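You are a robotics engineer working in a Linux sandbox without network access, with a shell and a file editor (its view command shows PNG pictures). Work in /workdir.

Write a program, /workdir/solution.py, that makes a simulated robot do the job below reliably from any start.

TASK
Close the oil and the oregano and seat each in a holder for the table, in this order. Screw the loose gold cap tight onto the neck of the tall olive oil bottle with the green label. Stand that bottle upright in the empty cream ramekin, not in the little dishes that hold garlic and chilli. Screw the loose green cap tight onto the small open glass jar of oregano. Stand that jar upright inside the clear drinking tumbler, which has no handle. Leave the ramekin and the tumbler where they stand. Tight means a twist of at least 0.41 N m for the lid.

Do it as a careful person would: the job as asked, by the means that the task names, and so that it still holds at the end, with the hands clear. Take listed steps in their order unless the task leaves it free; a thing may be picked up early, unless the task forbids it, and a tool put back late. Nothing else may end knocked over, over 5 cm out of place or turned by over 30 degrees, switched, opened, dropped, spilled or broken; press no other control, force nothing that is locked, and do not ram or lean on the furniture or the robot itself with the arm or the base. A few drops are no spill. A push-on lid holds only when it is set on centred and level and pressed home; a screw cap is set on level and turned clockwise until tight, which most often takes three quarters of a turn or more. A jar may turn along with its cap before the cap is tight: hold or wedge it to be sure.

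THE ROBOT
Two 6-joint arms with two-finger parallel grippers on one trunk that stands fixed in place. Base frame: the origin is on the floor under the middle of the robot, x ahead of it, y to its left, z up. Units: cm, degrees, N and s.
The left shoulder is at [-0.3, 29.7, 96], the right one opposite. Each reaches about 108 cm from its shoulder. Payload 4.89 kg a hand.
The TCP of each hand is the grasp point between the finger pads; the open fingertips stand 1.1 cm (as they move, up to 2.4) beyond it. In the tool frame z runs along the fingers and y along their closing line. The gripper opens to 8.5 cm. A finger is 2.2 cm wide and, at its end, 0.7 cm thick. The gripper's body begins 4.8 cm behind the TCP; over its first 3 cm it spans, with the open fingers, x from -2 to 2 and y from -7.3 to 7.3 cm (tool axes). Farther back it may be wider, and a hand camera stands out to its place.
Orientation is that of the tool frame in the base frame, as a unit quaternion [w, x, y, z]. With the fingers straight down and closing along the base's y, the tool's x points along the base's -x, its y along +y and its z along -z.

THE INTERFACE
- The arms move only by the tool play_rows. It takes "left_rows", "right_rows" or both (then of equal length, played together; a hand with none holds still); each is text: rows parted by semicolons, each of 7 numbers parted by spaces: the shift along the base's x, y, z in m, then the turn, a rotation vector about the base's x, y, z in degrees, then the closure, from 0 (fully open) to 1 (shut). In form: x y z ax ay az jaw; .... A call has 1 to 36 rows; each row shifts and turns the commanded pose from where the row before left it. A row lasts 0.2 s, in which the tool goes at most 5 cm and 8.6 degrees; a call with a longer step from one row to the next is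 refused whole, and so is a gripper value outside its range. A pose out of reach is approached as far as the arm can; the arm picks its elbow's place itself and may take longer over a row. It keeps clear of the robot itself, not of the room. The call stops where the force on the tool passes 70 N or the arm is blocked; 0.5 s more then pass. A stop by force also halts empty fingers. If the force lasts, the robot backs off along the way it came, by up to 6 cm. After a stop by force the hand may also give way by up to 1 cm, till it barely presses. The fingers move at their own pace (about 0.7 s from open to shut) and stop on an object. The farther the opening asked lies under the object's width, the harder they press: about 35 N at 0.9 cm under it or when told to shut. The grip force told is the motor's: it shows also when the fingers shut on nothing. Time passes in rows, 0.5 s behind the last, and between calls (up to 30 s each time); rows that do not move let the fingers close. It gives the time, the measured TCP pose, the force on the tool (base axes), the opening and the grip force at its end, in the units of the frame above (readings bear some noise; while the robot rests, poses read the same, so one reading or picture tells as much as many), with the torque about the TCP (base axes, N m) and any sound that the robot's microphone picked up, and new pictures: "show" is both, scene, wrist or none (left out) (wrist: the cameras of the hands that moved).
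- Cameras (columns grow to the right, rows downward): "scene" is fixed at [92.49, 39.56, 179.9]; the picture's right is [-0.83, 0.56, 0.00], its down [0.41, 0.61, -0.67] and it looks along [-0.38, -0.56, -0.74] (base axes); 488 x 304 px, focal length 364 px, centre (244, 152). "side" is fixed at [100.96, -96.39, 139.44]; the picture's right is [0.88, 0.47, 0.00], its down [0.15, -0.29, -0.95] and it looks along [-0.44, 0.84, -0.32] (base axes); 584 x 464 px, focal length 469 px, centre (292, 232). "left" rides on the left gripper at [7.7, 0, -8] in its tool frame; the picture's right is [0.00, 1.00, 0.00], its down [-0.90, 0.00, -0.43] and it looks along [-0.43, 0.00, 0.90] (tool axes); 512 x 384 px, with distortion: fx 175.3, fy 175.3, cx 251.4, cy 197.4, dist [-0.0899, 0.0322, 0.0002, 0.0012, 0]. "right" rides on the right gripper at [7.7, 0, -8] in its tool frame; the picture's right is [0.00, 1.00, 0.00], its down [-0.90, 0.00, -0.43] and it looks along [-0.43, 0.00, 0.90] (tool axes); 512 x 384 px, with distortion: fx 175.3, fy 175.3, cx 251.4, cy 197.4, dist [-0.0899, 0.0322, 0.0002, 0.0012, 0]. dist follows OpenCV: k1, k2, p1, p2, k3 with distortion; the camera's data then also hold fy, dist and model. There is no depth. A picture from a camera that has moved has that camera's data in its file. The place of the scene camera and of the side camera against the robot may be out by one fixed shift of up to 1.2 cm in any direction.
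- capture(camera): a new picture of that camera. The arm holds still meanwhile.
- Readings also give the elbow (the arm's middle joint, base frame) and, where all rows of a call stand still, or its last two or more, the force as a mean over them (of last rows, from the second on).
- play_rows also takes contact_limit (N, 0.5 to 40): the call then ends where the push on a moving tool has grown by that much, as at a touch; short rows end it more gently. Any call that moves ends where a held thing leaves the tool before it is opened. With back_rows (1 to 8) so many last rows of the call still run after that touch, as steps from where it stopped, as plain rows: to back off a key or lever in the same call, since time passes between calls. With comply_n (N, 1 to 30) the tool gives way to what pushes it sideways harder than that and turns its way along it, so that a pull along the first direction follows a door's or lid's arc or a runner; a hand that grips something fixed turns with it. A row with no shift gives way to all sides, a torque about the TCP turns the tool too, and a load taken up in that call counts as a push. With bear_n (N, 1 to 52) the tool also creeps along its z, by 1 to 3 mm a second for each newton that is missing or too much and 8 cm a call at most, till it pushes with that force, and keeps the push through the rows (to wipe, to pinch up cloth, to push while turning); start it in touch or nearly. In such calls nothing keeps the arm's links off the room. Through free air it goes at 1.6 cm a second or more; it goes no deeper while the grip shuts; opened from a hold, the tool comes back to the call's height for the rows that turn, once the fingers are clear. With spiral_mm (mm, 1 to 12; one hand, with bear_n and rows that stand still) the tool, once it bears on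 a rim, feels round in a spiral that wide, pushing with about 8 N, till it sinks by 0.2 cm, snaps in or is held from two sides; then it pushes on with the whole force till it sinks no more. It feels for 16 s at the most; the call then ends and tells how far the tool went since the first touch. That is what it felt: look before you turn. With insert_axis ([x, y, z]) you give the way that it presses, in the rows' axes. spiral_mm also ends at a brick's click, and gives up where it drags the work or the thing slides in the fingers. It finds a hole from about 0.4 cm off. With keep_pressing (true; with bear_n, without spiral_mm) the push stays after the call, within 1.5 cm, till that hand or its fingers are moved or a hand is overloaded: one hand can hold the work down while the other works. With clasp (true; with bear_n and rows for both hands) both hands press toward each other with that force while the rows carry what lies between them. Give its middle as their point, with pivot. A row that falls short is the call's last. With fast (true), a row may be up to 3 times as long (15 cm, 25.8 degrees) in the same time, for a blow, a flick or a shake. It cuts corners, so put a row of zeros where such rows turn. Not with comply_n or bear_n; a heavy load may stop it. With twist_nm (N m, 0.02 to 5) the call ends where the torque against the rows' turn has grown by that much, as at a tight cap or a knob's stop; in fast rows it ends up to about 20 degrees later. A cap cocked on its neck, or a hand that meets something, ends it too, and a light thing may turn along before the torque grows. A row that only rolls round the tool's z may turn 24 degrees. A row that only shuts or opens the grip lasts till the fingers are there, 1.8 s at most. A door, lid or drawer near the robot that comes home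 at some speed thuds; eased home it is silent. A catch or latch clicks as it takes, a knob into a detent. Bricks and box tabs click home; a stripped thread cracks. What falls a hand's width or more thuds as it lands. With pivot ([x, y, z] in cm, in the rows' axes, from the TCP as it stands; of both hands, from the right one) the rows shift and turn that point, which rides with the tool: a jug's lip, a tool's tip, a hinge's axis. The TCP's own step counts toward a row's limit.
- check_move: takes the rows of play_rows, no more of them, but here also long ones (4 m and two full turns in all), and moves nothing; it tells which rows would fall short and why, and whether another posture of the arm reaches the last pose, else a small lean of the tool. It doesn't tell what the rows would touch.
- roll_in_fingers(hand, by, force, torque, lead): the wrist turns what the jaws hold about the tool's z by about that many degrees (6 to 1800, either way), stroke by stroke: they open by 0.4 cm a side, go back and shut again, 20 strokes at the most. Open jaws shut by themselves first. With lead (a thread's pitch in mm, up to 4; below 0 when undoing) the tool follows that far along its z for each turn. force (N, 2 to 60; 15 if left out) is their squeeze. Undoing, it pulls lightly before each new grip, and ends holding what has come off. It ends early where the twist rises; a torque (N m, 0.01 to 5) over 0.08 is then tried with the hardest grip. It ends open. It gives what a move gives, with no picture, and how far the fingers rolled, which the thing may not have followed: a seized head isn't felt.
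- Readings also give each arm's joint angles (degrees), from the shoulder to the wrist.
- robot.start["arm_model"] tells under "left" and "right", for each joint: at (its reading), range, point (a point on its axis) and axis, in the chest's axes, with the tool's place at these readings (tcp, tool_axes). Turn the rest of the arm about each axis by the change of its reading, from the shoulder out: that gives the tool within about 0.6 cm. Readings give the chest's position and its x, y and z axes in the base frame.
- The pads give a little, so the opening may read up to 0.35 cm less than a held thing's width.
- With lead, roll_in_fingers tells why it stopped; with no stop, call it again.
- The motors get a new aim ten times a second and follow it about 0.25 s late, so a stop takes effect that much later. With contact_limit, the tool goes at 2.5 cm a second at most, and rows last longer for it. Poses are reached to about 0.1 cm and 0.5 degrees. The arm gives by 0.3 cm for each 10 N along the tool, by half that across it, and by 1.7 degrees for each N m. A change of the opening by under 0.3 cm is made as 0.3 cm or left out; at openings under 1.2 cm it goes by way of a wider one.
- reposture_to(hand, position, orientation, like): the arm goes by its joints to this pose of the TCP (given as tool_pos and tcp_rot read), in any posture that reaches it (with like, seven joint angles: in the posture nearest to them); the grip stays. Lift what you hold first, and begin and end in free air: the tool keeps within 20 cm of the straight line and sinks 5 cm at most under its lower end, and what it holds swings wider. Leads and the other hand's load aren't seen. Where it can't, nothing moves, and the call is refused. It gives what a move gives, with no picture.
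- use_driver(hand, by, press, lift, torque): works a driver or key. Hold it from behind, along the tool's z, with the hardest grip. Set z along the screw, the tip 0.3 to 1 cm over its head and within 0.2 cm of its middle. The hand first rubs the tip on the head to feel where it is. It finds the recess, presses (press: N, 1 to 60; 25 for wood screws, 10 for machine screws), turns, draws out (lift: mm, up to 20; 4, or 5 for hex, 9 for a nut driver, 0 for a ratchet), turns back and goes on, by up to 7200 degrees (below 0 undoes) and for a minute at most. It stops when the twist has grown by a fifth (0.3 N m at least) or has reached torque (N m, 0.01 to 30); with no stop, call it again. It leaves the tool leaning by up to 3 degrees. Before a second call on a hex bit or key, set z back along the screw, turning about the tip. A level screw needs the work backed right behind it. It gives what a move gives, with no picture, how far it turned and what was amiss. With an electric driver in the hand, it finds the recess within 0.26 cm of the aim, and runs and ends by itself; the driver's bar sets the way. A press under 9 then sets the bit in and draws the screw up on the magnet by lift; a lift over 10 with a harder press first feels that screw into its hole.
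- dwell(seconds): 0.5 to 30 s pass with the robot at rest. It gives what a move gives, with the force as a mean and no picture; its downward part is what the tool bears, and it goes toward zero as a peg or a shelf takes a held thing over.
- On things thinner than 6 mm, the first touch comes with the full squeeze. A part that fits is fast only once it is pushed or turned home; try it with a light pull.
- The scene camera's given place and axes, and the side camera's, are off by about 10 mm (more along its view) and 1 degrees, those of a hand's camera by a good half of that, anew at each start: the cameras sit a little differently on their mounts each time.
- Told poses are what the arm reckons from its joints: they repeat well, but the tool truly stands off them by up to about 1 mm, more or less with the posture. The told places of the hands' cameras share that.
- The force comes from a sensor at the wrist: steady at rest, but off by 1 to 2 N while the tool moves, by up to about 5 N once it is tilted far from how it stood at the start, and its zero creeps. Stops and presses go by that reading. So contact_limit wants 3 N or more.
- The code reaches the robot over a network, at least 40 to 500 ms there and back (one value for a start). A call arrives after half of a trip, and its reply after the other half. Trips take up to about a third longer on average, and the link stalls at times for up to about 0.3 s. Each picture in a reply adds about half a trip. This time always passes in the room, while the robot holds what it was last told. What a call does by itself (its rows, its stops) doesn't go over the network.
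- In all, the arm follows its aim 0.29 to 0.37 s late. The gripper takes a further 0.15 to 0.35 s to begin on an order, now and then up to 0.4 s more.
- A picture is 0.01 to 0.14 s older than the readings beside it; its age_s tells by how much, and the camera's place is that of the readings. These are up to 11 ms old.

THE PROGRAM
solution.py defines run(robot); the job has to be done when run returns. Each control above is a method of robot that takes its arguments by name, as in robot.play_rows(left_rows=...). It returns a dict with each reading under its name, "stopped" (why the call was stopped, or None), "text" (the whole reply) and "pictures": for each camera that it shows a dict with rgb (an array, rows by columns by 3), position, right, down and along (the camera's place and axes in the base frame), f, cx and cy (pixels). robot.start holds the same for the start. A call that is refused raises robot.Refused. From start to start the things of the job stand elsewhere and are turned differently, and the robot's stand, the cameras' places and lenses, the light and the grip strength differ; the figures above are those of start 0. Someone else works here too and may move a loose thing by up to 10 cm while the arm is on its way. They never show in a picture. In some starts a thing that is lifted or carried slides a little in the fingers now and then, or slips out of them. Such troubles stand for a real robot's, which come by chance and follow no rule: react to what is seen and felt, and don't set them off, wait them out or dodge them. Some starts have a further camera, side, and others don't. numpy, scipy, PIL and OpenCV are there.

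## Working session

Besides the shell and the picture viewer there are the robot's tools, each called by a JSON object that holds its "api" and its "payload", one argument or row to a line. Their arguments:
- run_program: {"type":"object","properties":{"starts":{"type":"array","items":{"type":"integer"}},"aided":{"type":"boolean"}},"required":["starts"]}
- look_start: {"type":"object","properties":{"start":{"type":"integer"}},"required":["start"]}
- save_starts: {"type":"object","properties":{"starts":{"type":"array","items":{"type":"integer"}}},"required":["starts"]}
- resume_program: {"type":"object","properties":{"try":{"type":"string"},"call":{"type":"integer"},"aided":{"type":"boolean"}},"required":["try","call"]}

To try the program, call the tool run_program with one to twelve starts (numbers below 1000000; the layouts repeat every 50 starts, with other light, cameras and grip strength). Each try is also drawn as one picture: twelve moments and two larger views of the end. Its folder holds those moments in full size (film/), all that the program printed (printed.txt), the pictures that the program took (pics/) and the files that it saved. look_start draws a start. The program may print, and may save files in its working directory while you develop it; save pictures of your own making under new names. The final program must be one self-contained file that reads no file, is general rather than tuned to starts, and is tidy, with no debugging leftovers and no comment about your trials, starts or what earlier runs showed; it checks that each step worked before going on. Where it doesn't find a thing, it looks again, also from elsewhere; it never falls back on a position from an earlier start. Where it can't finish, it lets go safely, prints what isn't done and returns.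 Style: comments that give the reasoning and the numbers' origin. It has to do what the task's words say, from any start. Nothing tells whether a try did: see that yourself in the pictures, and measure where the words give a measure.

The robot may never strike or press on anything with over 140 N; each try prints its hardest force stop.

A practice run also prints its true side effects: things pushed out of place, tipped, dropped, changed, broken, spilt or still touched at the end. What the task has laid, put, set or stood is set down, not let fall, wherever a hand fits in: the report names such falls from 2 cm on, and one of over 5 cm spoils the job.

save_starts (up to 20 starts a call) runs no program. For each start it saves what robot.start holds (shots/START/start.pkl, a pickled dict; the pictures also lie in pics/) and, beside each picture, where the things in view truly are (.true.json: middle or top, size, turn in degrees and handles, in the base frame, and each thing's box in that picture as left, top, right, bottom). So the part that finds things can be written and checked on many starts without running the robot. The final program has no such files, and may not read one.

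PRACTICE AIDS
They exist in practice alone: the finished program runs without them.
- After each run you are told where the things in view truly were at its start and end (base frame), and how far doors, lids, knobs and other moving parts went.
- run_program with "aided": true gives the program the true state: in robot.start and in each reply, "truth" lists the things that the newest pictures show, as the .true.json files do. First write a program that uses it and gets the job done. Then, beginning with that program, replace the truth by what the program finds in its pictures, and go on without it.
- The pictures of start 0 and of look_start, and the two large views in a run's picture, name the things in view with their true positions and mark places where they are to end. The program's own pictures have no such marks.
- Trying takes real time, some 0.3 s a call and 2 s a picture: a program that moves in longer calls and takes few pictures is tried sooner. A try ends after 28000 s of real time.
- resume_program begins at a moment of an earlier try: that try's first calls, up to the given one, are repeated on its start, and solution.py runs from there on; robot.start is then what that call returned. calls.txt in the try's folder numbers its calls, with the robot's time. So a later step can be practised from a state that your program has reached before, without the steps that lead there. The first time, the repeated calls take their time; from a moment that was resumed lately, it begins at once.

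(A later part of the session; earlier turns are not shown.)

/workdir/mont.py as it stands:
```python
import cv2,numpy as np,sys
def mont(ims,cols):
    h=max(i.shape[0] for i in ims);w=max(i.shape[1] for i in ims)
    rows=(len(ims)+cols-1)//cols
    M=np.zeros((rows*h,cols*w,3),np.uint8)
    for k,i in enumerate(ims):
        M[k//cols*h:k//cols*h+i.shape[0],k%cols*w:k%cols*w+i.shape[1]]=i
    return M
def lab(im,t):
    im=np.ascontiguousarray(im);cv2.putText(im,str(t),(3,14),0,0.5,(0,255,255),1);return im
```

View /workdir/v/a.png

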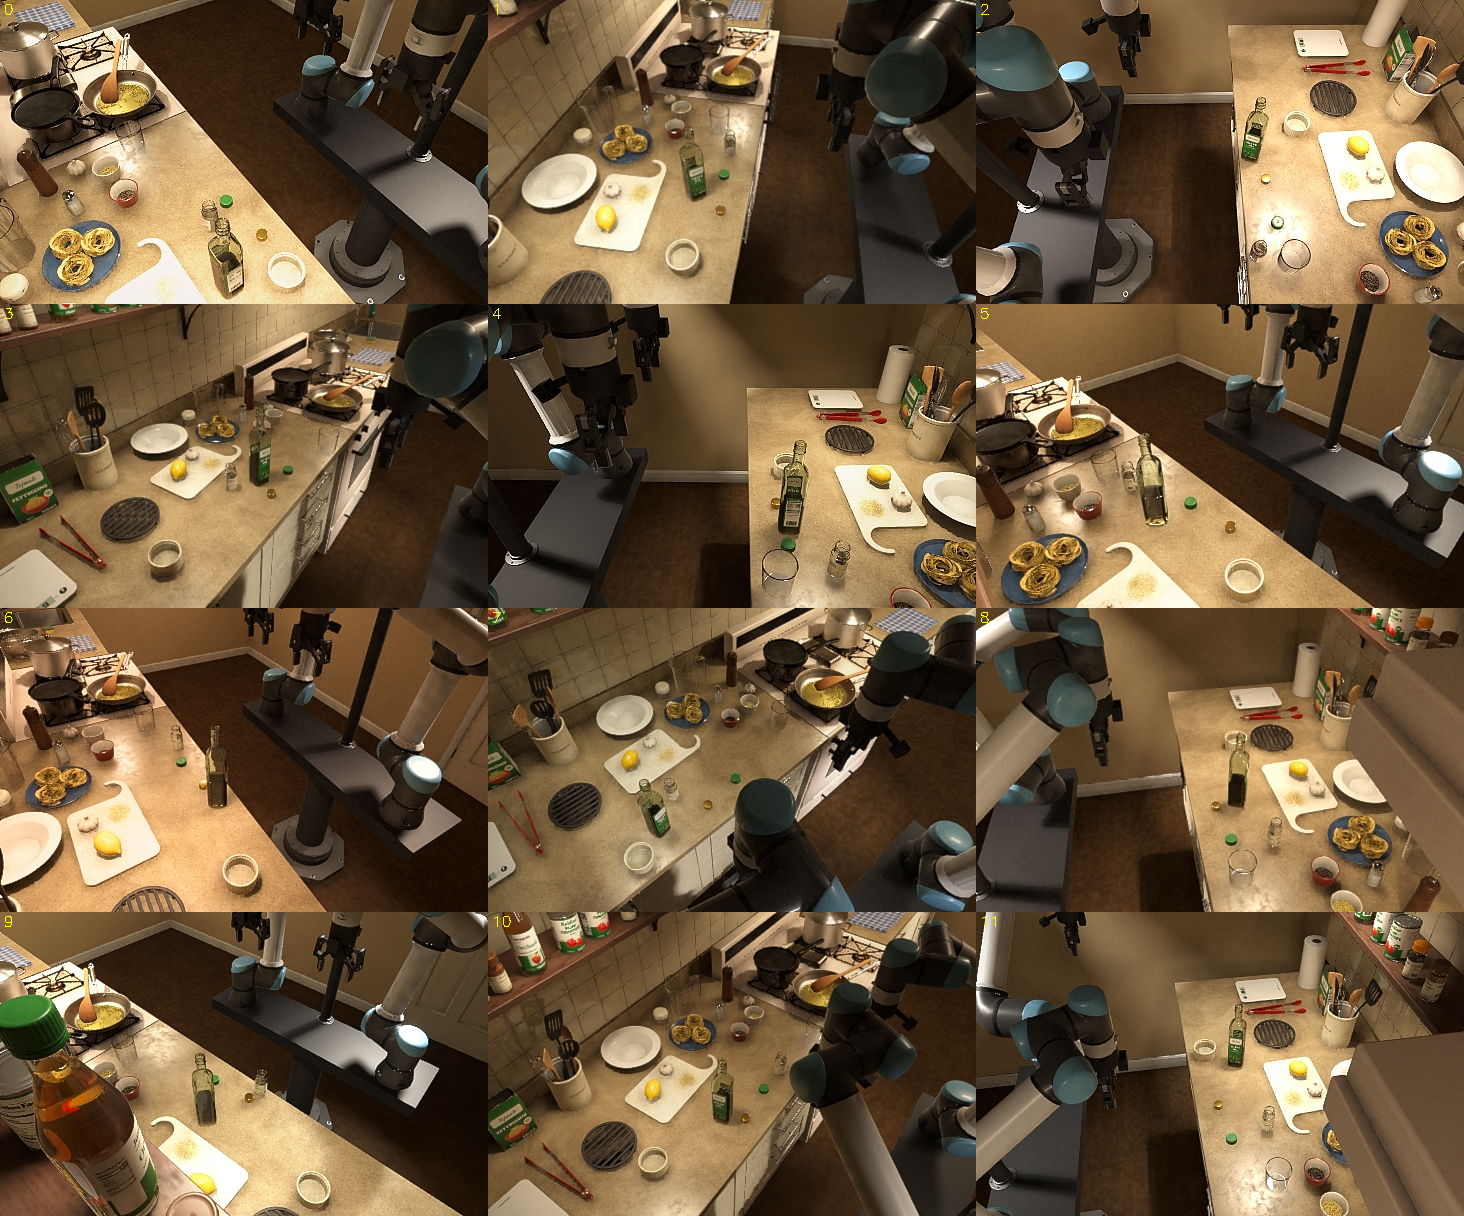

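View /workdir/v/b.png

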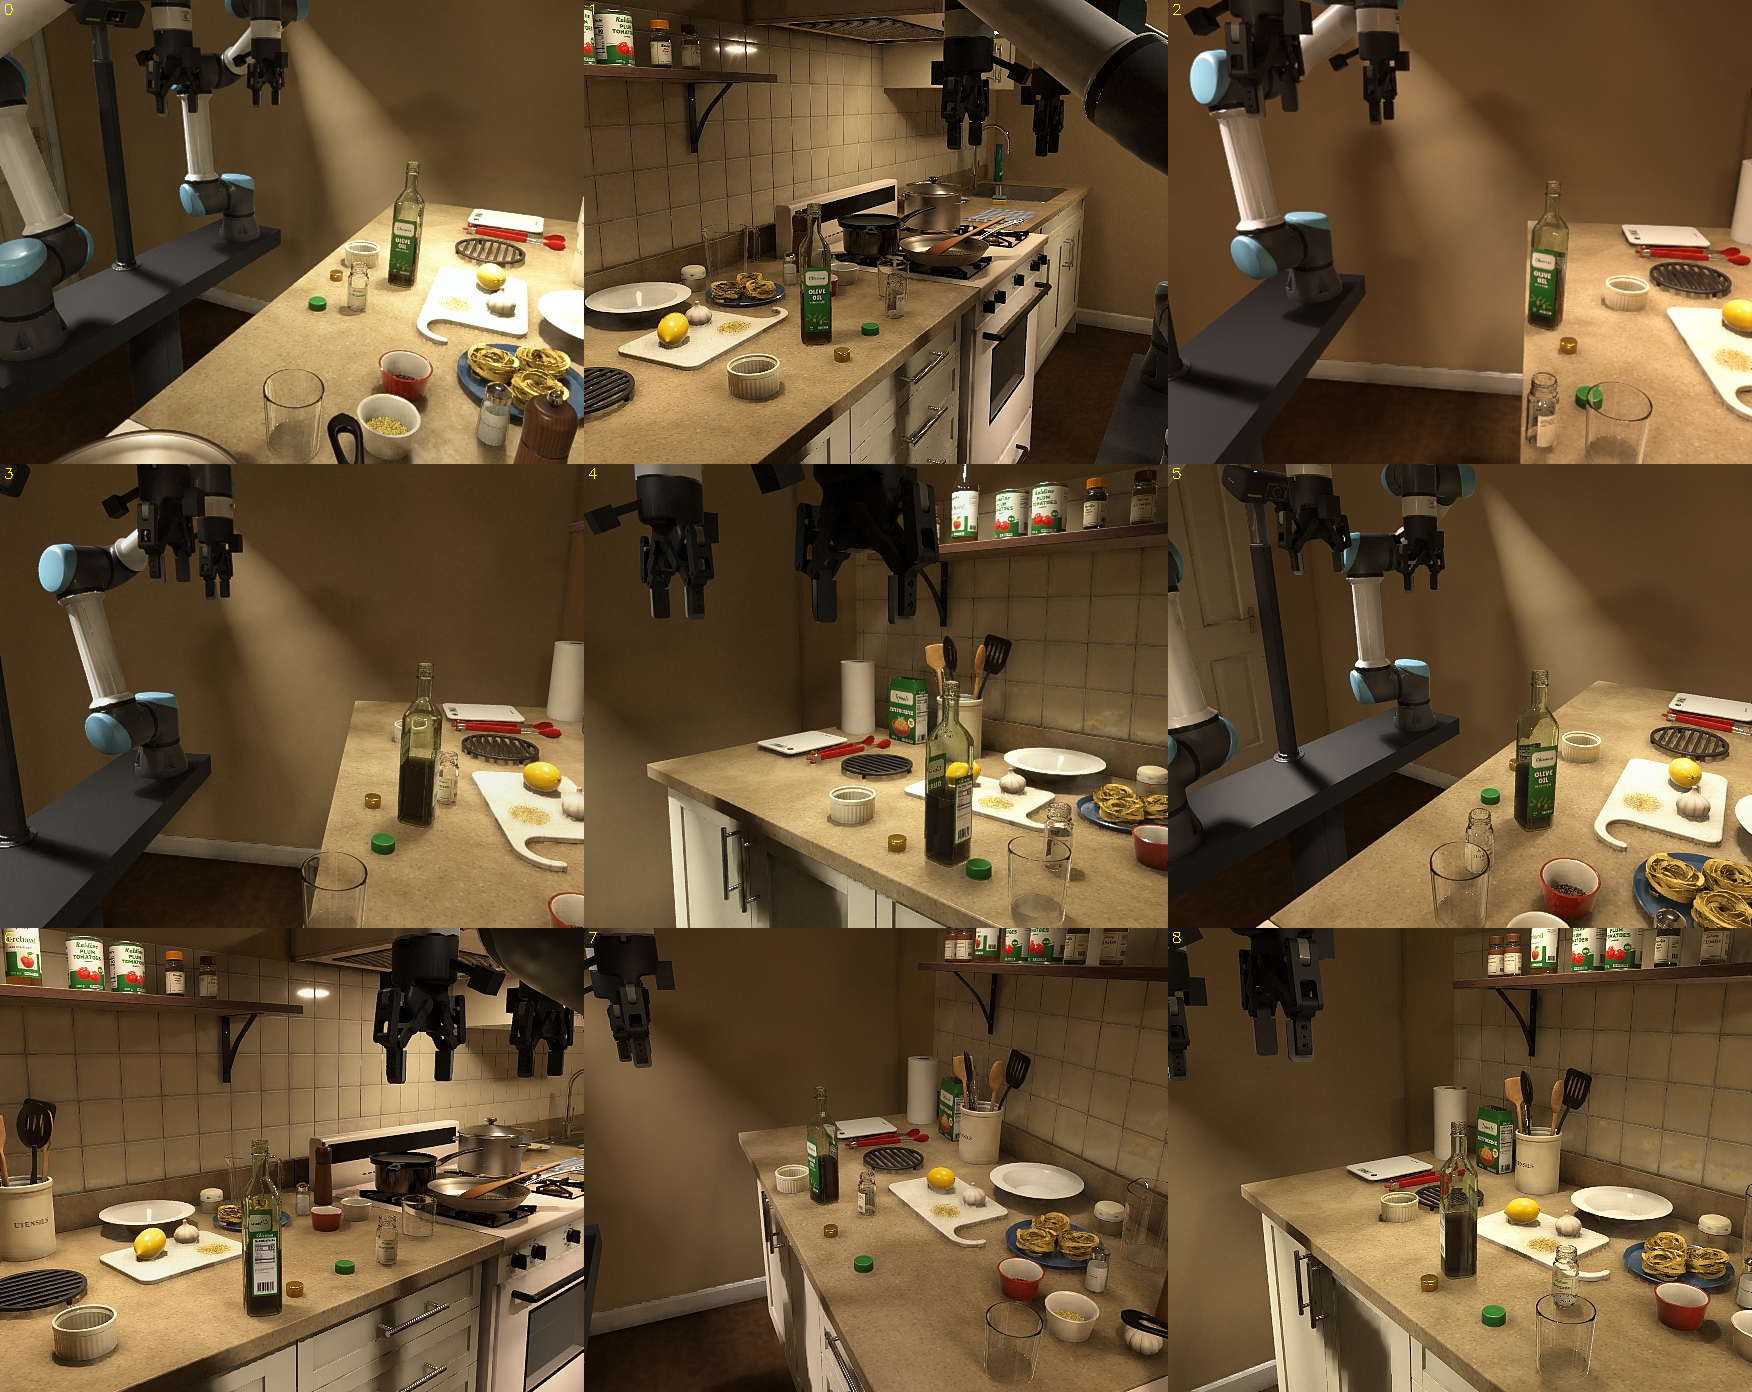

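```bash
cd /workdir; mkdir -p dev; cat > dev/lib0.py <<'E'
import math, pickle, time
import cv2
import numpy as np
from scipy.spatial.transform import Rotation as Rot

def unit(v):
    v=np.asarray(v,float); return v/np.linalg.norm(v)
def quat_to_mat(q): return Rot.from_quat([q[1],q[2],q[3],q[0]]).as_matrix()
def mat_to_quat(R):
    x,y,z,w=Rot.from_matrix(R).as_quat(); return [float(w),float(x),float(y),float(z)]
def tool_frame(yaw,lean):
    """lean 0: straight down; lean 90: level, pointing toward yaw; camera ahead/above when flip"""
    return (Rot.from_euler('z',yaw,degrees=True)*Rot.from_euler('y',-lean,degrees=True)).as_matrix()@np.diag([-1.,1,-1])
def spin(R,a): return R@Rot.from_euler('z',a,degrees=True).as_matrix()

class Arm:
    def __init__(s,start,hand):
        m=start['arm_model'][hand]; s.keep=[0,1,3,4,5,6]
        s.q0=np.array(m['at'])[s.keep]; s.rng=np.array(m['range'])[s.keep]
        c=np.array(start['chest position'])
        s.pt=np.array(m['point'])[s.keep]+c; s.ax=np.array([unit(a) for a in np.array(m['axis'])[s.keep]])
        s.tcp=np.array(m['tcp'])+c; s.R0=Rot.from_matrix(np.array(m['tool_axes']).T).as_matrix()
    def fk(s,q):
        R=np.eye(3); t=np.zeros(3); P=[];A=[]
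        for p,a,d in zip(s.pt,s.ax,np.radians(q-s.q0)):
            P.append(R@p+t);A.append(R@a)
            Rj=cv2.Rodrigues(a*d)[0]; t=t+R@(p-Rj@p); R=R@Rj
        return R@s.tcp+t,R@s.R0,np.array(P),np.array(A)
    def ik(s,p,R,q,n=60):
        q=np.array(q,float)
        for _ in range(n):
            p1,R1,P,A=s.fk(q)
            e=np.r_[(p-p1)/30,cv2.Rodrigues(R@R1.T)[0].ravel()]
            if np.abs(e).max()<5e-4: return q
            J=np.c_[np.cross(A,p1-P)/30,A].T
            d=J.T@np.linalg.solve(J@J.T+1e-4*np.eye(6),e)
            d*=min(1,0.4/np.abs(d).max())
            q=np.clip(q+np.degrees(d),s.rng[:,0],s.rng[:,1])
        return None

class Bot:
    def __init__(s,robot):
        s.r=robot; s.last=robot.start; s.jaw={'left':0.,'right':0.}; s.n=0
        s.arm={h:Arm(robot.start,h) for h in ('left','right')}
        s.shots=[]
    def take(s,rep):
        s.last={**s.last,**rep}; s.n+=1; return rep
    def pose(s,h): return np.array(s.last[h+'_tool_pos']),quat_to_mat(s.last[h+'_tcp_rot'])
    def q(s,h): return np.array(s.last[h+'_joint angles'])[[0,1,3,4,5,6]]
    def rows(s,h,p,R,jaw,step,turn):
        p0,R0=s.pose(h); d=np.array(p)-p0; w=Rot.from_matrix(R@R0.T).as_rotvec(degrees=True)
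        n=max(1,math.ceil(np.linalg.norm(d)/step),math.ceil(np.linalg.norm(w)/turn))
        return [np.r_[d/n/100,w/n,jaw]]*n
    def play(s,h,rows,**k):
        for i in range(0,len(rows),36):
            txt=';'.join(' '.join(f'{v:.6f}' for v in r) for r in rows[i:i+36])
            rep=s.take(s.r.play_rows(**{h+'_rows':txt},**k))
            if rep['stopped']: print('STOP',h,rep['stopped']); break
        return rep
    def move(s,h,p,R=None,jaw=None,step=4.5,turn=8,**k):
        if R is None: R=s.pose(h)[1]
        if jaw is not None: s.jaw[h]=jaw
        rep=s.play(h,s.rows(h,p,R,s.jaw[h],step,turn),**k)
        p1,R1=s.pose(h)
        print(s.n,'move',h,np.round(p,2),'err',np.round(p1-p,2),round(float(np.degrees(Rot.from_matrix(R1@R.T).magnitude())),2),'F',rep[h+'_force'],'gap',rep[h+'_finger_gap'],rep[h+'_gripper_force'],'t',rep['clock'])
        return rep
    def shot(s,cam,tag=''):
        rep=s.take(s.r.capture(camera=cam)); pic=dict(rep['pictures'][cam]); pic['cam']=cam; pic['tag']=tag
        if cam in s.arm: pic['p'],pic['R']=s.pose(cam); pic['gap']=s.last[cam+'_finger_gap']
        pic['truth']=rep.get('truth'); s.shots.append(pic); return pic
    def save(s): pickle.dump(s.shots,open('shots.pkl','wb'))
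E
cat > dev/e1.py <<'E'
def run(robot):
    b=Bot(robot)
    print(robot.start.get('truth'))
    for h,ys in (('right',(-45,-25,-5)),('left',(45,25,5))):
        for y in ys:
            b.move(h,[58,y,127],tool_frame(0,25)); b.shot(h)
        b.move(h,[70,ys[1],125],tool_frame(0,15)); b.shot(h)
        b.move(h,[45,ys[0],130],tool_frame(0,0))
    print(b.last['text'])
    b.save()
E
cat dev/lib0.py dev/e1.py > solution.py
```

```text
(no output)
```

{"api": "run_program", "payload": {
  "starts": [0],
  "aided": true
}}

```text
start 0: the program ran to its end; ended at 31 s after 18 calls; force stops 0; side effects: none; picture: runs/003_start0/film.png
truly, at the start (base frame, cm): olive oil bottle middle [77.4, 6.1, 105.8], turned 1.0 degrees; ramekin middle [64.8, 12.5, 93.7], turned -22.0 degrees; spice jar middle [72.4, -11.0, 96.4], turned 18.0 degrees; tumbler middle [78.5, -51.4, 96.0], turned 171.0 degrees
truly, at the end (base frame, cm): olive oil bottle middle [77.4, 6.1, 105.8], turned 1.0 degrees; ramekin middle [64.8, 12.5, 93.7], turned -22.0 degrees; spice jar middle [72.4, -11.0, 96.4], turned 18.0 degrees; tumbler middle [78.5, -51.4, 96.0], turned 171.0 degrees
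[{'name': 'olive oil bottle', 'centre': [77.4, 6.1, 105.8], 'size': [6.2, 6.2, 28.8], 'yaw': 1.0, 'tilt': 0, 'foot_top_z': [91.4, 120.2]}, {'name': 'ramekin', 'centre': [64.8, 12.5, 93.7], 'size': [9.0, 8.8, 4.6], 'yaw': -22.0, 'tilt': 0, 'foot_top_z': [91.4, 96.0]}, {'name': 'spice jar', 'centre': [72.4, -11.0, 96.4], 'size': [4.3, 4.3, 10.0], 'yaw': 18.0, 'tilt': 0, 'foot_top_z': [91.4, 101.4]}, {'name': 'tumbler', 'centre': [78.5, -51.4, 96.0], 'size': [8.0, 7.8, 9.2], 'yaw': 171.0, 'tilt': 0, 'foot_top_z': [91.4, 100.6]}]
1 move right [ 58 -45 127] err [-0.06 -0.06 -0.06] 0.36 F [0.2, -0.7, -0.4] gap 8.52 0.0 t 2.5
3 move right [ 58 -25 127] err [0.05 0.02 0.02] 0.33 F [0.5, -0.6, -0.3] gap 8.52 0.0 t 5.5
5 move right [ 58  -5 127] err [-0.03  0.06  0.01] 0.27 F [0.6, -1.3, -1.5] gap 8.52 0.0 t 8.5
7 move right [ 70 -25 125] err [-0.02  0.01  0.02] 0.41 F [0.2, -0.3, 0.0] gap 8.52 0.0 t 11.7
9 move right [ 45 -45 130] err [-0.02 -0.03 -0.07] 0.26 F [-0.6, 0.5, -1.0] gap 8.52 0.1 t 15.3
10 move left [ 58  45 127] err [ 0.04  0.07 -0.02] 0.37 F [0.1, 0.6, -0.6] gap 8.52 0.1 t 18.3
12 move left [ 58  25 127] err [-0.04 -0.02  0.04] 0.24 F [0.2, 0.3, -0.1] gap 8.52 0.1 t 21.2
14 move left [ 58   5 127] err [ 0.02  0.   -0.06] 0.21 F [0.6, 1.2, -0.5] gap 8.52 0.1 t 24.1
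16 move left [ 70  25 125] err [0.03 0.03 0.02] 0.42 F [-0.6, 0.3, 0.1] gap 8.52 0.1 t 27.2
18 move left [ 45  45 130] err [-0.05 -0.04  0.02] 0.43 F [-0.3, 0.2, -0.3] gap 8.52 0.1 t 30.8
clock: 30.8
left_tool_pos: [44.95, 44.96, 130.02]
left_tcp_rot: [0.002, -0.003, 1.0, -0.001]
left_force: [-0.3, 0.2, -0.3]
left_wrist_torque: [-0.04, -0.05, -0.01]
left_finger_gap: 8.52
left_gripper_force: 0.1
left_joint angles: [-24.5, -12.1, 0.0, 77.0, 65.0, 89.8, -24.2]
left_elbow: [-1.8, 37.7, 137.6]
right_tool_pos: [45.06, -45.02, 129.94]
right_tcp_rot: [0.0, 0.0, 1.0, 0.001]
right_force: [-0.5, 0.4, -0.2]
right_wrist_torque: [-0.05, -0.08, 0.0]
right_finger_gap: 8.52
right_gripper_force: 0.0
right_joint angles: [-24.5, -11.9, 0.0, 76.9, 65.0, 89.9, -24.5]
right_elbow: [-1.7, -37.69, 137.6]
left joints allow a turn about the tool's z of: [150.0, -200.0]
chest position: [-0.01, -0.01, 96.01]
chest axes: [[1.0, 0.0001, 0.0], [-0.0001, 1.0, 0.0], [0.0, 0.0, 1.0]]
```

```bash
cd /workdir; ls runs/003_start0 runs/003_start0/*/; cat runs/003_start0/calls.txt | cut -c1-200 | head -5; python3 -c "
from mont import *
import pickle
S=pickle.load(open('runs/003_start0/shots.pkl','rb'))
cv2.imwrite('v/a.png',mont([lab(s['rgb'][...,::-1],i) for i,s in enumerate(S)],3))
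"
```

```text
runs/003_start0:
calls.txt
film
film.png
pics
printed.txt
shots.pkl
solution.py

runs/003_start0/film/:
00_0s.png
01_5s.png
02_5s.png
03_12s.png
04_12s.png
05_18s.png
06_18s.png
07_24s.png
08_24s.png
09_31s.png
10_31s.png
11_31s.png

runs/003_start0/pics/:
000_left.json
000_left.png
000_right.json
000_right.png
000_scene.json
000_scene.png
000_side.json
000_side.png
002_right.json
002_right.png
005_right.json
005_right.png
007_right.json
007_right.png
010_right.json
010_right.png
014_left.json
014_left.png
016_left.json
016_left.png
019_left.json
019_left.png
021_left.json
021_left.png
1 2.5 s play_rows
2 3.1 s capture
3 5.5 s play_rows
4 6.1 s capture
5 8.5 s play_rows
```

View /workdir/v/a.png

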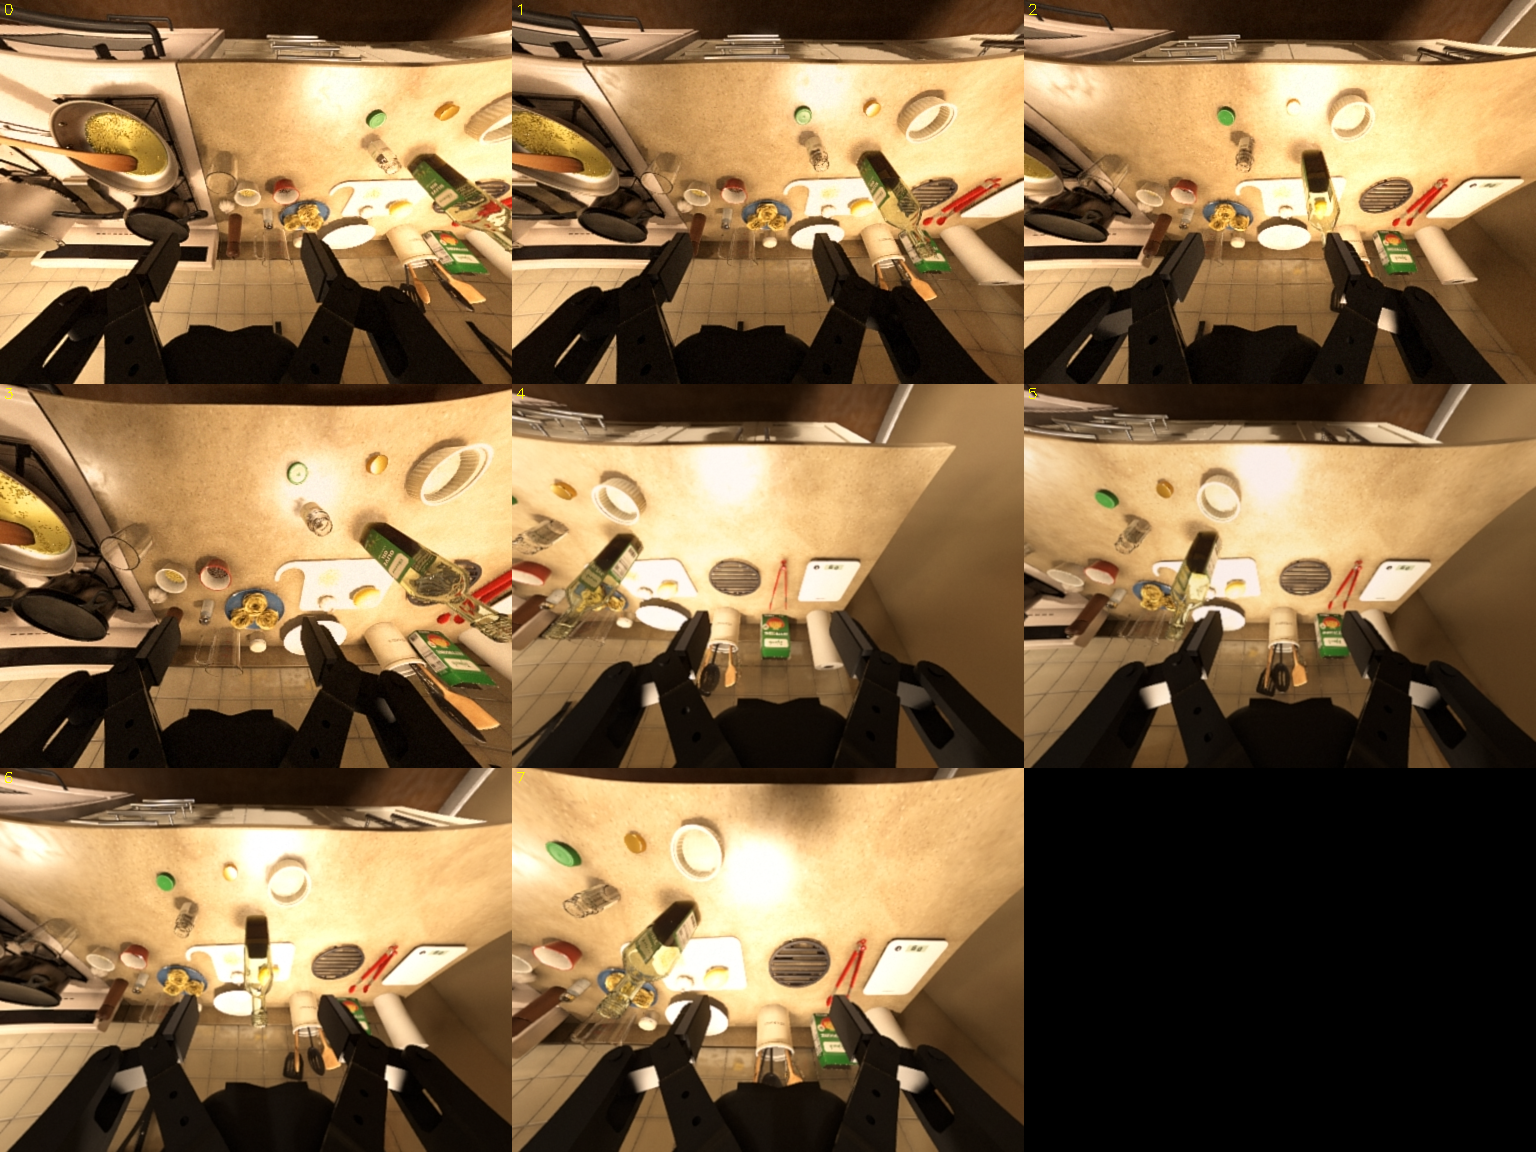

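```bash
cd /workdir; cat > dev/cam.py <<'E'
import numpy as np, cv2
def axes(p): return np.array([p['right'],p['down'],p['along']])
def KD(p): return np.array([[p['f'],0,p['cx']-.5],[0,p.get('fy',p['f']),p['cy']-.5],[0,0,1]]),np.array(p.get('dist',np.zeros(5)),float)
def proj(p,P):
    X=(np.asarray(P,float)-p['position'])@axes(p).T
    x=X[...,0]/X[...,2];y=X[...,1]/X[...,2];K,(k1,k2,p1,p2,k3)=KD(p);r=x*x+y*y;g=1+k1*r+k2*r*r
    return np.stack([K[0,0]*(x*g+2*p1*x*y+p2*(r+2*x*x))+K[0,2],K[1,1]*(y*g+p1*(r+2*y*y)+2*p2*x*y)+K[1,2]],-1)
def rays(p,uv):
    K,D=KD(p);n=cv2.undistortPointsIter(np.asarray(uv,float).reshape(-1,1,2),K,D,None,None,(3,40,1e-8)).reshape(-1,2)
    return np.c_[n,np.ones(len(n))]@axes(p)
def onz(p,uv,z):
    d=rays(p,uv);return p['position']+d*((z-p['position'][2])/d[:,2:])
E
python3 - <<'E'
import sys;sys.path.insert(0,'dev')
from lib0 import *
from cam import *
S=pickle.load(open('runs/003_start0/shots.pkl','rb'))
print(onz(S[3],[[297,88],[377,79]],92.5), onz(S[1],[[291,115],[359,107]],92.5),onz(S[1],[[256,64],[100,62],[440,60]],91.4))
st=pickle.load(open('shots/0/start.pkl','rb'))
A=Arm(st,'left')
np.set_printoptions(precision=1,suppress=True)
for p,yaw,lean in [([77,6,103],0,90),([77,6,103],-30,90),([77,6,103],-60,90),([77,6,103],30,90),([65,-10,96],-30,85),([65,-10,96],0,85),([65,-10,96],-80,85),([50,30,115],-20,70),([55,25,127],0,25),([55,45,127],0,25),([55,5,127],0,25),([65,45,105],0,90),([60,44,105],-30,90),([87,16,103],-20,90),([87,21,108],-20,90),([60,32,103],0,90),([45,20,103],0,90)]:
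    R=spin(tool_frame(yaw,lean),180)
    for seed in ([20,10,100,200,-90,0],):
        q=A.ik(np.array(p,float),R,seed,200)
        print(p,yaw,lean,q, None if q is None else A.fk(q)[2][2:5].ravel())
E
```

```text
[[ 65.51042334 -16.24010106  92.5       ]
 [ 63.5965819   -1.25142024  92.5       ]] [[ 65.71624655 -16.13645467  92.5       ]
 [ 63.59993989  -1.40425079  92.5       ]] [[ 56.21870583 -24.12175384  91.4       ]
 [ 55.33547421 -53.84129426  91.4       ]
 [ 55.64351427  10.3045268   91.4       ]]
[77, 6, 103] 0 90 None None
[77, 6, 103] -30 90 None None
[77, 6, 103] -60 90 None None
[77, 6, 103] 30 90 None None
[65, -10, 96] -30 85 None None
[65, -10, 96] 0 85 None None
[65, -10, 96] -80 85 None None
[50, 30, 115] -20 70 None None
[55, 25, 127] 0 25 [  5.2  19.1  45.3 269.2 -92.2   4.7] [ 19.8  40.  136.2  55.   36.8 153.1  53.8  24.2 153.1]
[55, 45, 127] 0 25 [-24.6  13.2  53.6 269.8 -79.9 -22.5] [ 15.1  45.4 137.4  47.9  60.4 152.8  53.1  48.8 152.8]
[55, 5, 127] 0 25 None None
[65, 45, 105] 0 90 None None
[60, 44, 105] -30 90 None None
[87, 16, 103] -20 90 None None
[87, 21, 108] -20 90 None None
[60, 32, 103] 0 90 None None
[45, 20, 103] 0 90 None None
```

View /workdir/runs/003_start0/film.png

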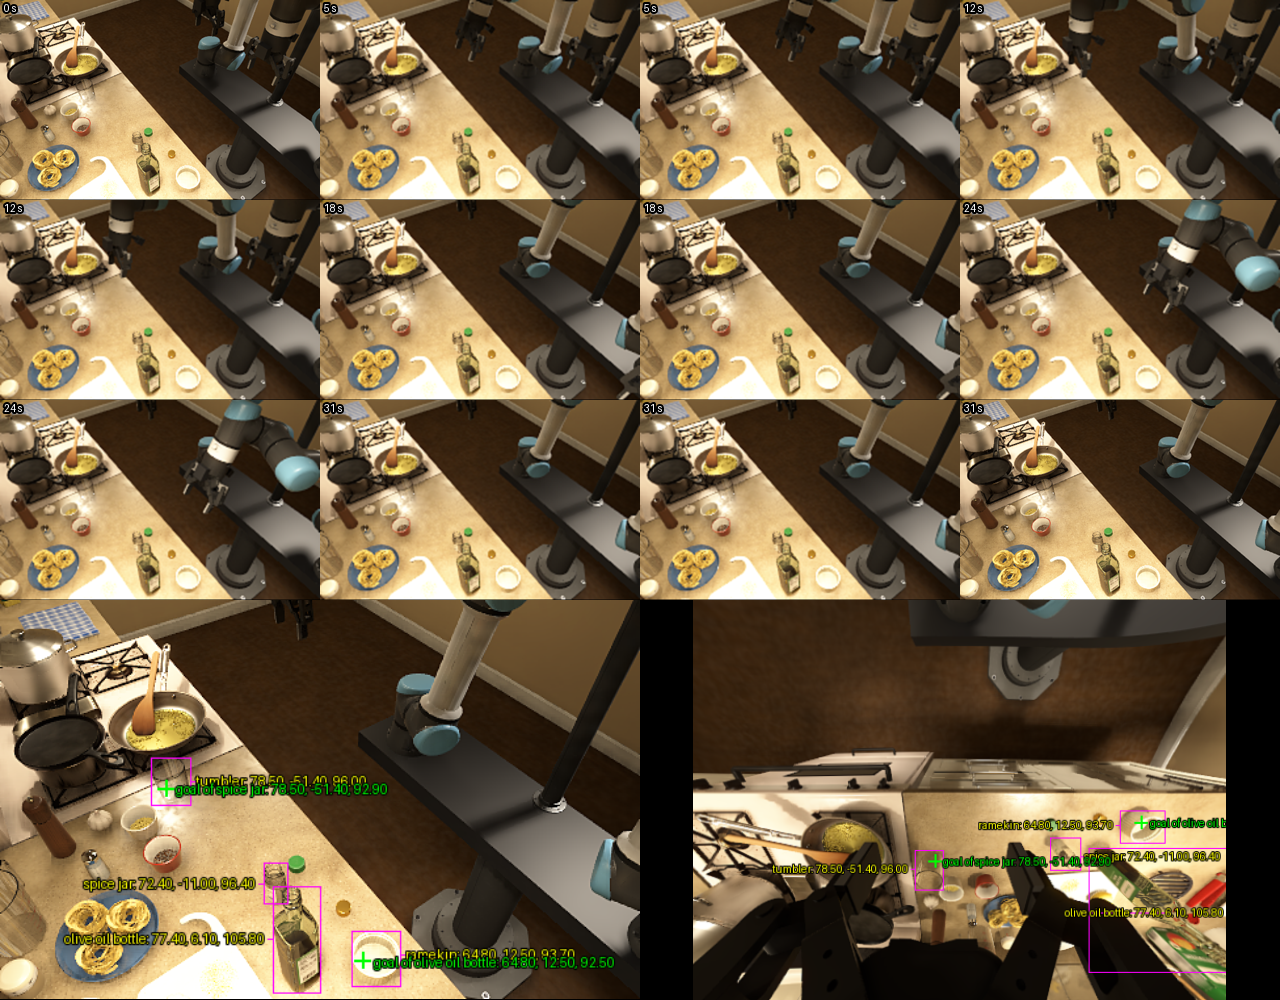

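```bash
cd /workdir; python3 - <<'E'
import sys;sys.path.insert(0,'dev')
from lib0 import *
st=pickle.load(open('shots/0/start.pkl','rb'))
A=Arm(st,'left')
np.set_printoptions(precision=0,suppress=True,linewidth=200)
for p,yaw,lean in [([77,6,103],0,90),([77,6,103],-30,90),([77,6,103],-60,90),([77,6,103],30,90),([65,-10,96],-30,85),([65,-10,96],0,85),([65,-10,96],-80,85),([50,30,115],-20,70),([55,25,127],0,25),([55,45,127],0,25),([55,5,127],0,25),([55,25,127],0,50),([65,45,105],0,90),([60,44,105],-30,90),([87,16,103],-20,90),([87,21,108],-20,90),([60,32,103],0,90),([45,20,103],0,90)]:
    R=spin(tool_frame(yaw,lean),180)
    for seed in ([20,10,100,20,-90,0],[20,10,100,200,90,170]):
        q=A.ik(np.array(p,float),R,seed,200)
        print(p,yaw,lean,q, None if q is None else A.fk(q)[2][2:5].ravel())
E
```

```text
[77, 6, 103] 0 90 [  24.   33.   86.   29. -114.    0.] [ 27.  32. 132.  58.  18. 113.  53.   6. 113.]
[77, 6, 103] 0 90 None None
[77, 6, 103] -30 90 [ 12.  29.  93.  31. -72.   0.] [ 26.  37. 133.  59.  31. 113.  56.  18. 113.]
[77, 6, 103] -30 90 None None
[77, 6, 103] -60 90 [  2.  35.  82.  27. -32.   0.] [ 30.  41. 131.  65.  40. 113.  65.  27. 113.]
[77, 6, 103] -60 90 None None
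[77, 6, 103] 30 90 [  33.   47.   62.   18. -153.    0.] [ 32.  25. 125.  63.   5. 113.  56.  -6. 113.]
[77, 6, 103] 30 90 None None
[65, -10, 96] -30 85 [ 32.  33.  94.  32. -92.   0.] [ 25.  29. 132.  52.  12. 108.  45.   2. 108.]
[65, -10, 96] -30 85 None None
[65, -10, 96] 0 85 [  44.   42.   78.   23. -134.    5.] [ 26.  22. 128.  51.  -2. 108.  42. -11. 108.]
[65, -10, 96] 0 85 None None
[65, -10, 96] -80 85 [ 15.  42.  78.  18. -25. -11.] [ 33.  34. 128.  66.  26. 108.  63.  13. 108.]
[65, -10, 96] -80 85 [ 15.  56.  88. 222.  25. 169.] [ 40.  32. 120.  62.  27.  88.  59.  14.  88.]
[50, 30, 115] -20 70 [-25. -22. 117. -22. -48. -19.] [ -8.  35. 135.  27.  51. 132.  33.  40. 132.]
[50, 30, 115] -20 70 [-25. -28. 147. 182.  48. 161.] [-12.  33. 133.  19.  47. 114.  24.  36. 114.]
[55, 25, 127] 0 25 None None
[55, 25, 127] 0 25 None None
[55, 45, 127] 0 25 None None
[55, 45, 127] 0 25 [-25. -15.  93. 101.  80. 157.] [ -4.  37. 137.  31.  53. 145.  36.  41. 145.]
[55, 5, 127] 0 25 None None
[55, 5, 127] 0 25 None None
[55, 25, 127] 0 50 [  7.   2.  71. -58. -95.   4.] [  7.  41. 138.  44.  37. 150.  43.  24. 150.]
[55, 25, 127] 0 50 None None
[65, 45, 105] 0 90 [-27.   1. 126.  37. -63.   0.] [  7.  42. 139.  35.  56. 115.  41.  45. 115.]
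[65, 45, 105] 0 90 None None
[60, 44, 105] -30 90 [-45.   3. 124.  37. -15.   0.] [  8.  43. 138.  30.  65. 115.  39.  56. 115.]
[60, 44, 105] -30 90 None None
[87, 16, 103] -20 90 [  4.  35.  82.  27. -74.   0.] [ 30.  40. 131.  65.  37. 113.  64.  24. 113.]
[87, 16, 103] -20 90 None None
[87, 21, 108] -20 90 [ -1.  31.  81.  22. -69.   0.] [ 28.  42. 133.  64.  42. 118.  64.  29. 118.]
[87, 21, 108] -20 90 None None
[60, 32, 103] 0 90 [ -7.  -2. 132.  41. -83.   0.] [  5.  41. 138.  34.  45. 113.  36.  32. 113.]
[60, 32, 103] 0 90 None None
[45, 20, 103] 0 90 [  26.  -10.  139.   39. -116.    0.] [ -1.  45. 138.  26.  31. 113.  21.  20. 113.]
[45, 20, 103] 0 90 None None
```

```bash
cd /workdir; cat > dev/e2.py <<'E'
def run(robot):
    b=Bot(robot)
    h='left'
    b.move(h,[40,35,128],tool_frame(0,0))
    R=spin(tool_frame(-20,65),180)
    p=np.array([50,30,120.])
    q=b.arm[h].ik(p,R,[20,10,100,20,-90,0],200)
    like=[q[0],q[1],0,*q[2:]]
    rep=b.take(robot.reposture_to(hand=h,position=list(p),orientation=mat_to_quat(R),like=[float(v) for v in like]))
    print(rep['text'])
    b.shot(h)
    b.shot('side')
    h='right'
    for p,R in [([65.6,-16.2,108],tool_frame(0,0)),([65.6,-16.2,108],tool_frame(60,0)),([65.6,-16.2,108],tool_frame(-70,0)),([65.6,-16.2,98],tool_frame(0,0)),([65.6,-16.2,108],tool_frame(0,0)),([72.4,-11,105],tool_frame(0,0)),([63.6,-1.3,108],tool_frame(0,0)),([63.6,-1.3,98],tool_frame(0,0)),([63.6,-1.3,110],tool_frame(0,0)),([62,11,110],tool_frame(0,0)),([62,-10,112],tool_frame(0,10)),([76,-48,110],tool_frame(0,10)),([50,-35,120],tool_frame(0,10))]:
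        b.move(h,p,R); b.shot(h)
    h='left'
    for p,R in [([58,20,112],spin(tool_frame(-30,80),180)),([62,6.1,115],spin(tool_frame(0,90),180)),([68,6.1,118],spin(tool_frame(0,90),180)),([64,6.1,106],spin(tool_frame(0,90),180)),([62,0,106],spin(tool_frame(-40,80),180)),([66,-5,99],spin(tool_frame(-40,85),180)),([62,0,108],spin(tool_frame(-40,80),180))]:
        b.move(h,p,R); b.shot(h)
    b.shot('side')
    b.save()
E
cat dev/lib0.py dev/e2.py > solution.py
```

```text
(no output)
```

{"api": "run_program", "payload": {
  "starts": [0],
  "aided": true
}}

```text
start 0: the program ran to its end; ended at 70 s after 45 calls; force stops 0; side effects: none; picture: runs/004_start0/film.png
truly, at the start (base frame, cm): olive oil bottle middle [77.4, 6.1, 105.8], turned 1.0 degrees; ramekin middle [64.8, 12.5, 93.7], turned -22.0 degrees; spice jar middle [72.4, -11.0, 96.4], turned 18.0 degrees; tumbler middle [78.5, -51.4, 96.0], turned 171.0 degrees
truly, at the end (base frame, cm): olive oil bottle middle [77.4, 6.1, 105.8], turned 1.0 degrees; ramekin middle [64.8, 12.5, 93.7], turned -22.0 degrees; spice jar middle [72.4, -11.0, 96.4], turned 18.0 degrees; tumbler middle [78.5, -51.4, 96.0], turned 171.0 degrees; lid middle [63.0, 0.0, 92.4], turned -90.0 degrees; lid middle [65.0, -15.0, 92.3], turned -90.0 degrees; chopping board middle [94.7, 1.0, 92.0], turned -87.0 degrees; lemon middle [96.0, 11.0, 95.4], turned -60.0 degrees; garlic bulb middle [99.5, 0.0, 95.2], turned -90.0 degrees; chilli dish middle [88.5, -33.0, 93.7], turned -90.0 degrees
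truly, parts that move: top drawer slides from 0 (shut) to 575 (open) mm: 0 at the start, 0 to 0 on the way, 0 at the end; second drawer slides from 0 (shut) to 575 (open) mm: 0 at the start, 0 to 0 on the way, 0 at the end; back left burner knob turns from 0 (shut) to 165 (open) degrees: 0 at the start, 0 to 0 on the way, 0 at the end
er_force: 0.1
left_joint angles: [-23.4, -19.4, 0.0, 105.8, -36.1, -51.4, -21.8]
left_elbow: [-6.7, 35.7, 136.1]
right_tool_pos: [33.82, -19.02, 131.39]
right_tcp_rot: [0.0, 0.002, 1.0, 0.0]
right_force: [-0.4, 0.6, -0.6]
right_wrist_torque: [-0.09, -0.06, 0.0]
right_finger_gap: 8.52
right_gripper_force: 0.1
right_joint angles: [17.7, -15.1, 0.0, 76.9, 61.8, 90.0, 17.9]
right_elbow: [-4.7, -44.7, 137.0]
chest position: [-0.01, -0.01, 96.01]
chest axes: [[1.0, 0.0, 0.0], [0.0, 1.0, 0.0], [0.0, 0.0, 1.0]]
5 move right [ 65.6 -16.2 108. ] err [-0.04 -0.06  0.  ] 0.32 F [-0.8, 0.8, -1.0] gap 8.52 0.1 t 10.9
7 move right [ 65.6 -16.2 108. ] err [ 0.03  0.03 -0.04] 0.28 F [-0.4, 0.0, -0.3] gap 8.52 0.0 t 14.4
9 move right [ 65.6 -16.2 108. ] err [ 0.03  0.02 -0.04] 0.29 F [0.0, 0.3, -0.5] gap 8.52 0.0 t 19.6
11 move right [ 65.6 -16.2  98. ] err [ 0.11  0.02 -0.04] 0.23 F [-0.7, 0.2, -0.5] gap 8.52 0.0 t 23.4
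13 move right [ 65.6 -16.2 108. ] err [-0.04 -0.02  0.08] 0.5 F [-1.2, 0.3, -0.9] gap 8.52 0.1 t 26.0
15 move right [ 72.4 -11.  105. ] err [-0.06  0.04 -0.08] 0.38 F [-0.9, 0.1, -0.3] gap 8.52 0.2 t 28.6
17 move right [ 63.6  -1.3 108. ] err [ 0.02 -0.01  0.01] 0.49 F [0.1, -0.5, -1.0] gap 8.52 0.0 t 31.2
19 move right [63.6 -1.3 98. ] err [ 0.04 -0.05  0.02] 0.26 F [0.0, 0.1, -0.2] gap 8.52 0.1 t 33.7
21 move right [ 63.6  -1.3 110. ] err [ 0.01  0.05 -0.01] 0.23 F [-0.6, -0.1, -1.4] gap 8.52 0.0 t 36.2
23 move right [ 62  11 110] err [-0.02  0.01 -0.09] 0.6 F [-0.3, 0.2, 0.0] gap 8.52 0.1 t 39.0
25 move right [ 62 -10 112] err [-0.03 -0.03  0.09] 0.26 F [-0.1, -0.3, 0.3] gap 8.52 0.1 t 42.1
27 move right [ 76 -48 110] err [-0.01 -0.06 -0.03] 0.44 F [-0.2, -0.1, -0.9] gap 8.52 0.1 t 46.0
29 move right [ 50 -35 120] err [ 0.05  0.06 -0.03] 0.42 F [-0.1, -0.3, -0.1] gap 8.52 0.1 t 49.5
31 move left [ 58  20 112] err [-0.06 -0.01  0.02] 0.53 F [-0.5, -1.9, -1.0] gap 8.52 0.1 t 52.3
33 move left [ 62.    6.1 115. ] err [0.02 0.04 0.03] 0.26 F [0.3, -0.9, -1.9] gap 8.52 0.1 t 55.0
35 move left [ 68.    6.1 118. ] err [-0.08 -0.01 -0.09] 0.34 F [0.4, -0.7, -1.2] gap 8.52 0.1 t 57.3
37 move left [ 64.    6.1 106. ] err [ 0.   -0.05  0.1 ] 0.62 F [0.5, -1.2, 0.0] gap 8.52 0.1 t 60.1
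39 move left [ 62   0 106] err [ 0.06  0.05 -0.04] 0.37 F [-0.7, -2.0, -1.5] gap 8.52 0.1 t 63.5
41 move left [66 -5 99] err [-0.03 -0.06 -0.04] 0.27 F [-1.6, -1.6, -1.5] gap 8.52 0.0 t 66.0
43 move left [ 62   0 108] err [0.05 0.09 0.04] 0.32 F [-1.1, -2.3, -2.4] gap 8.52 0.1 t 68.7
```

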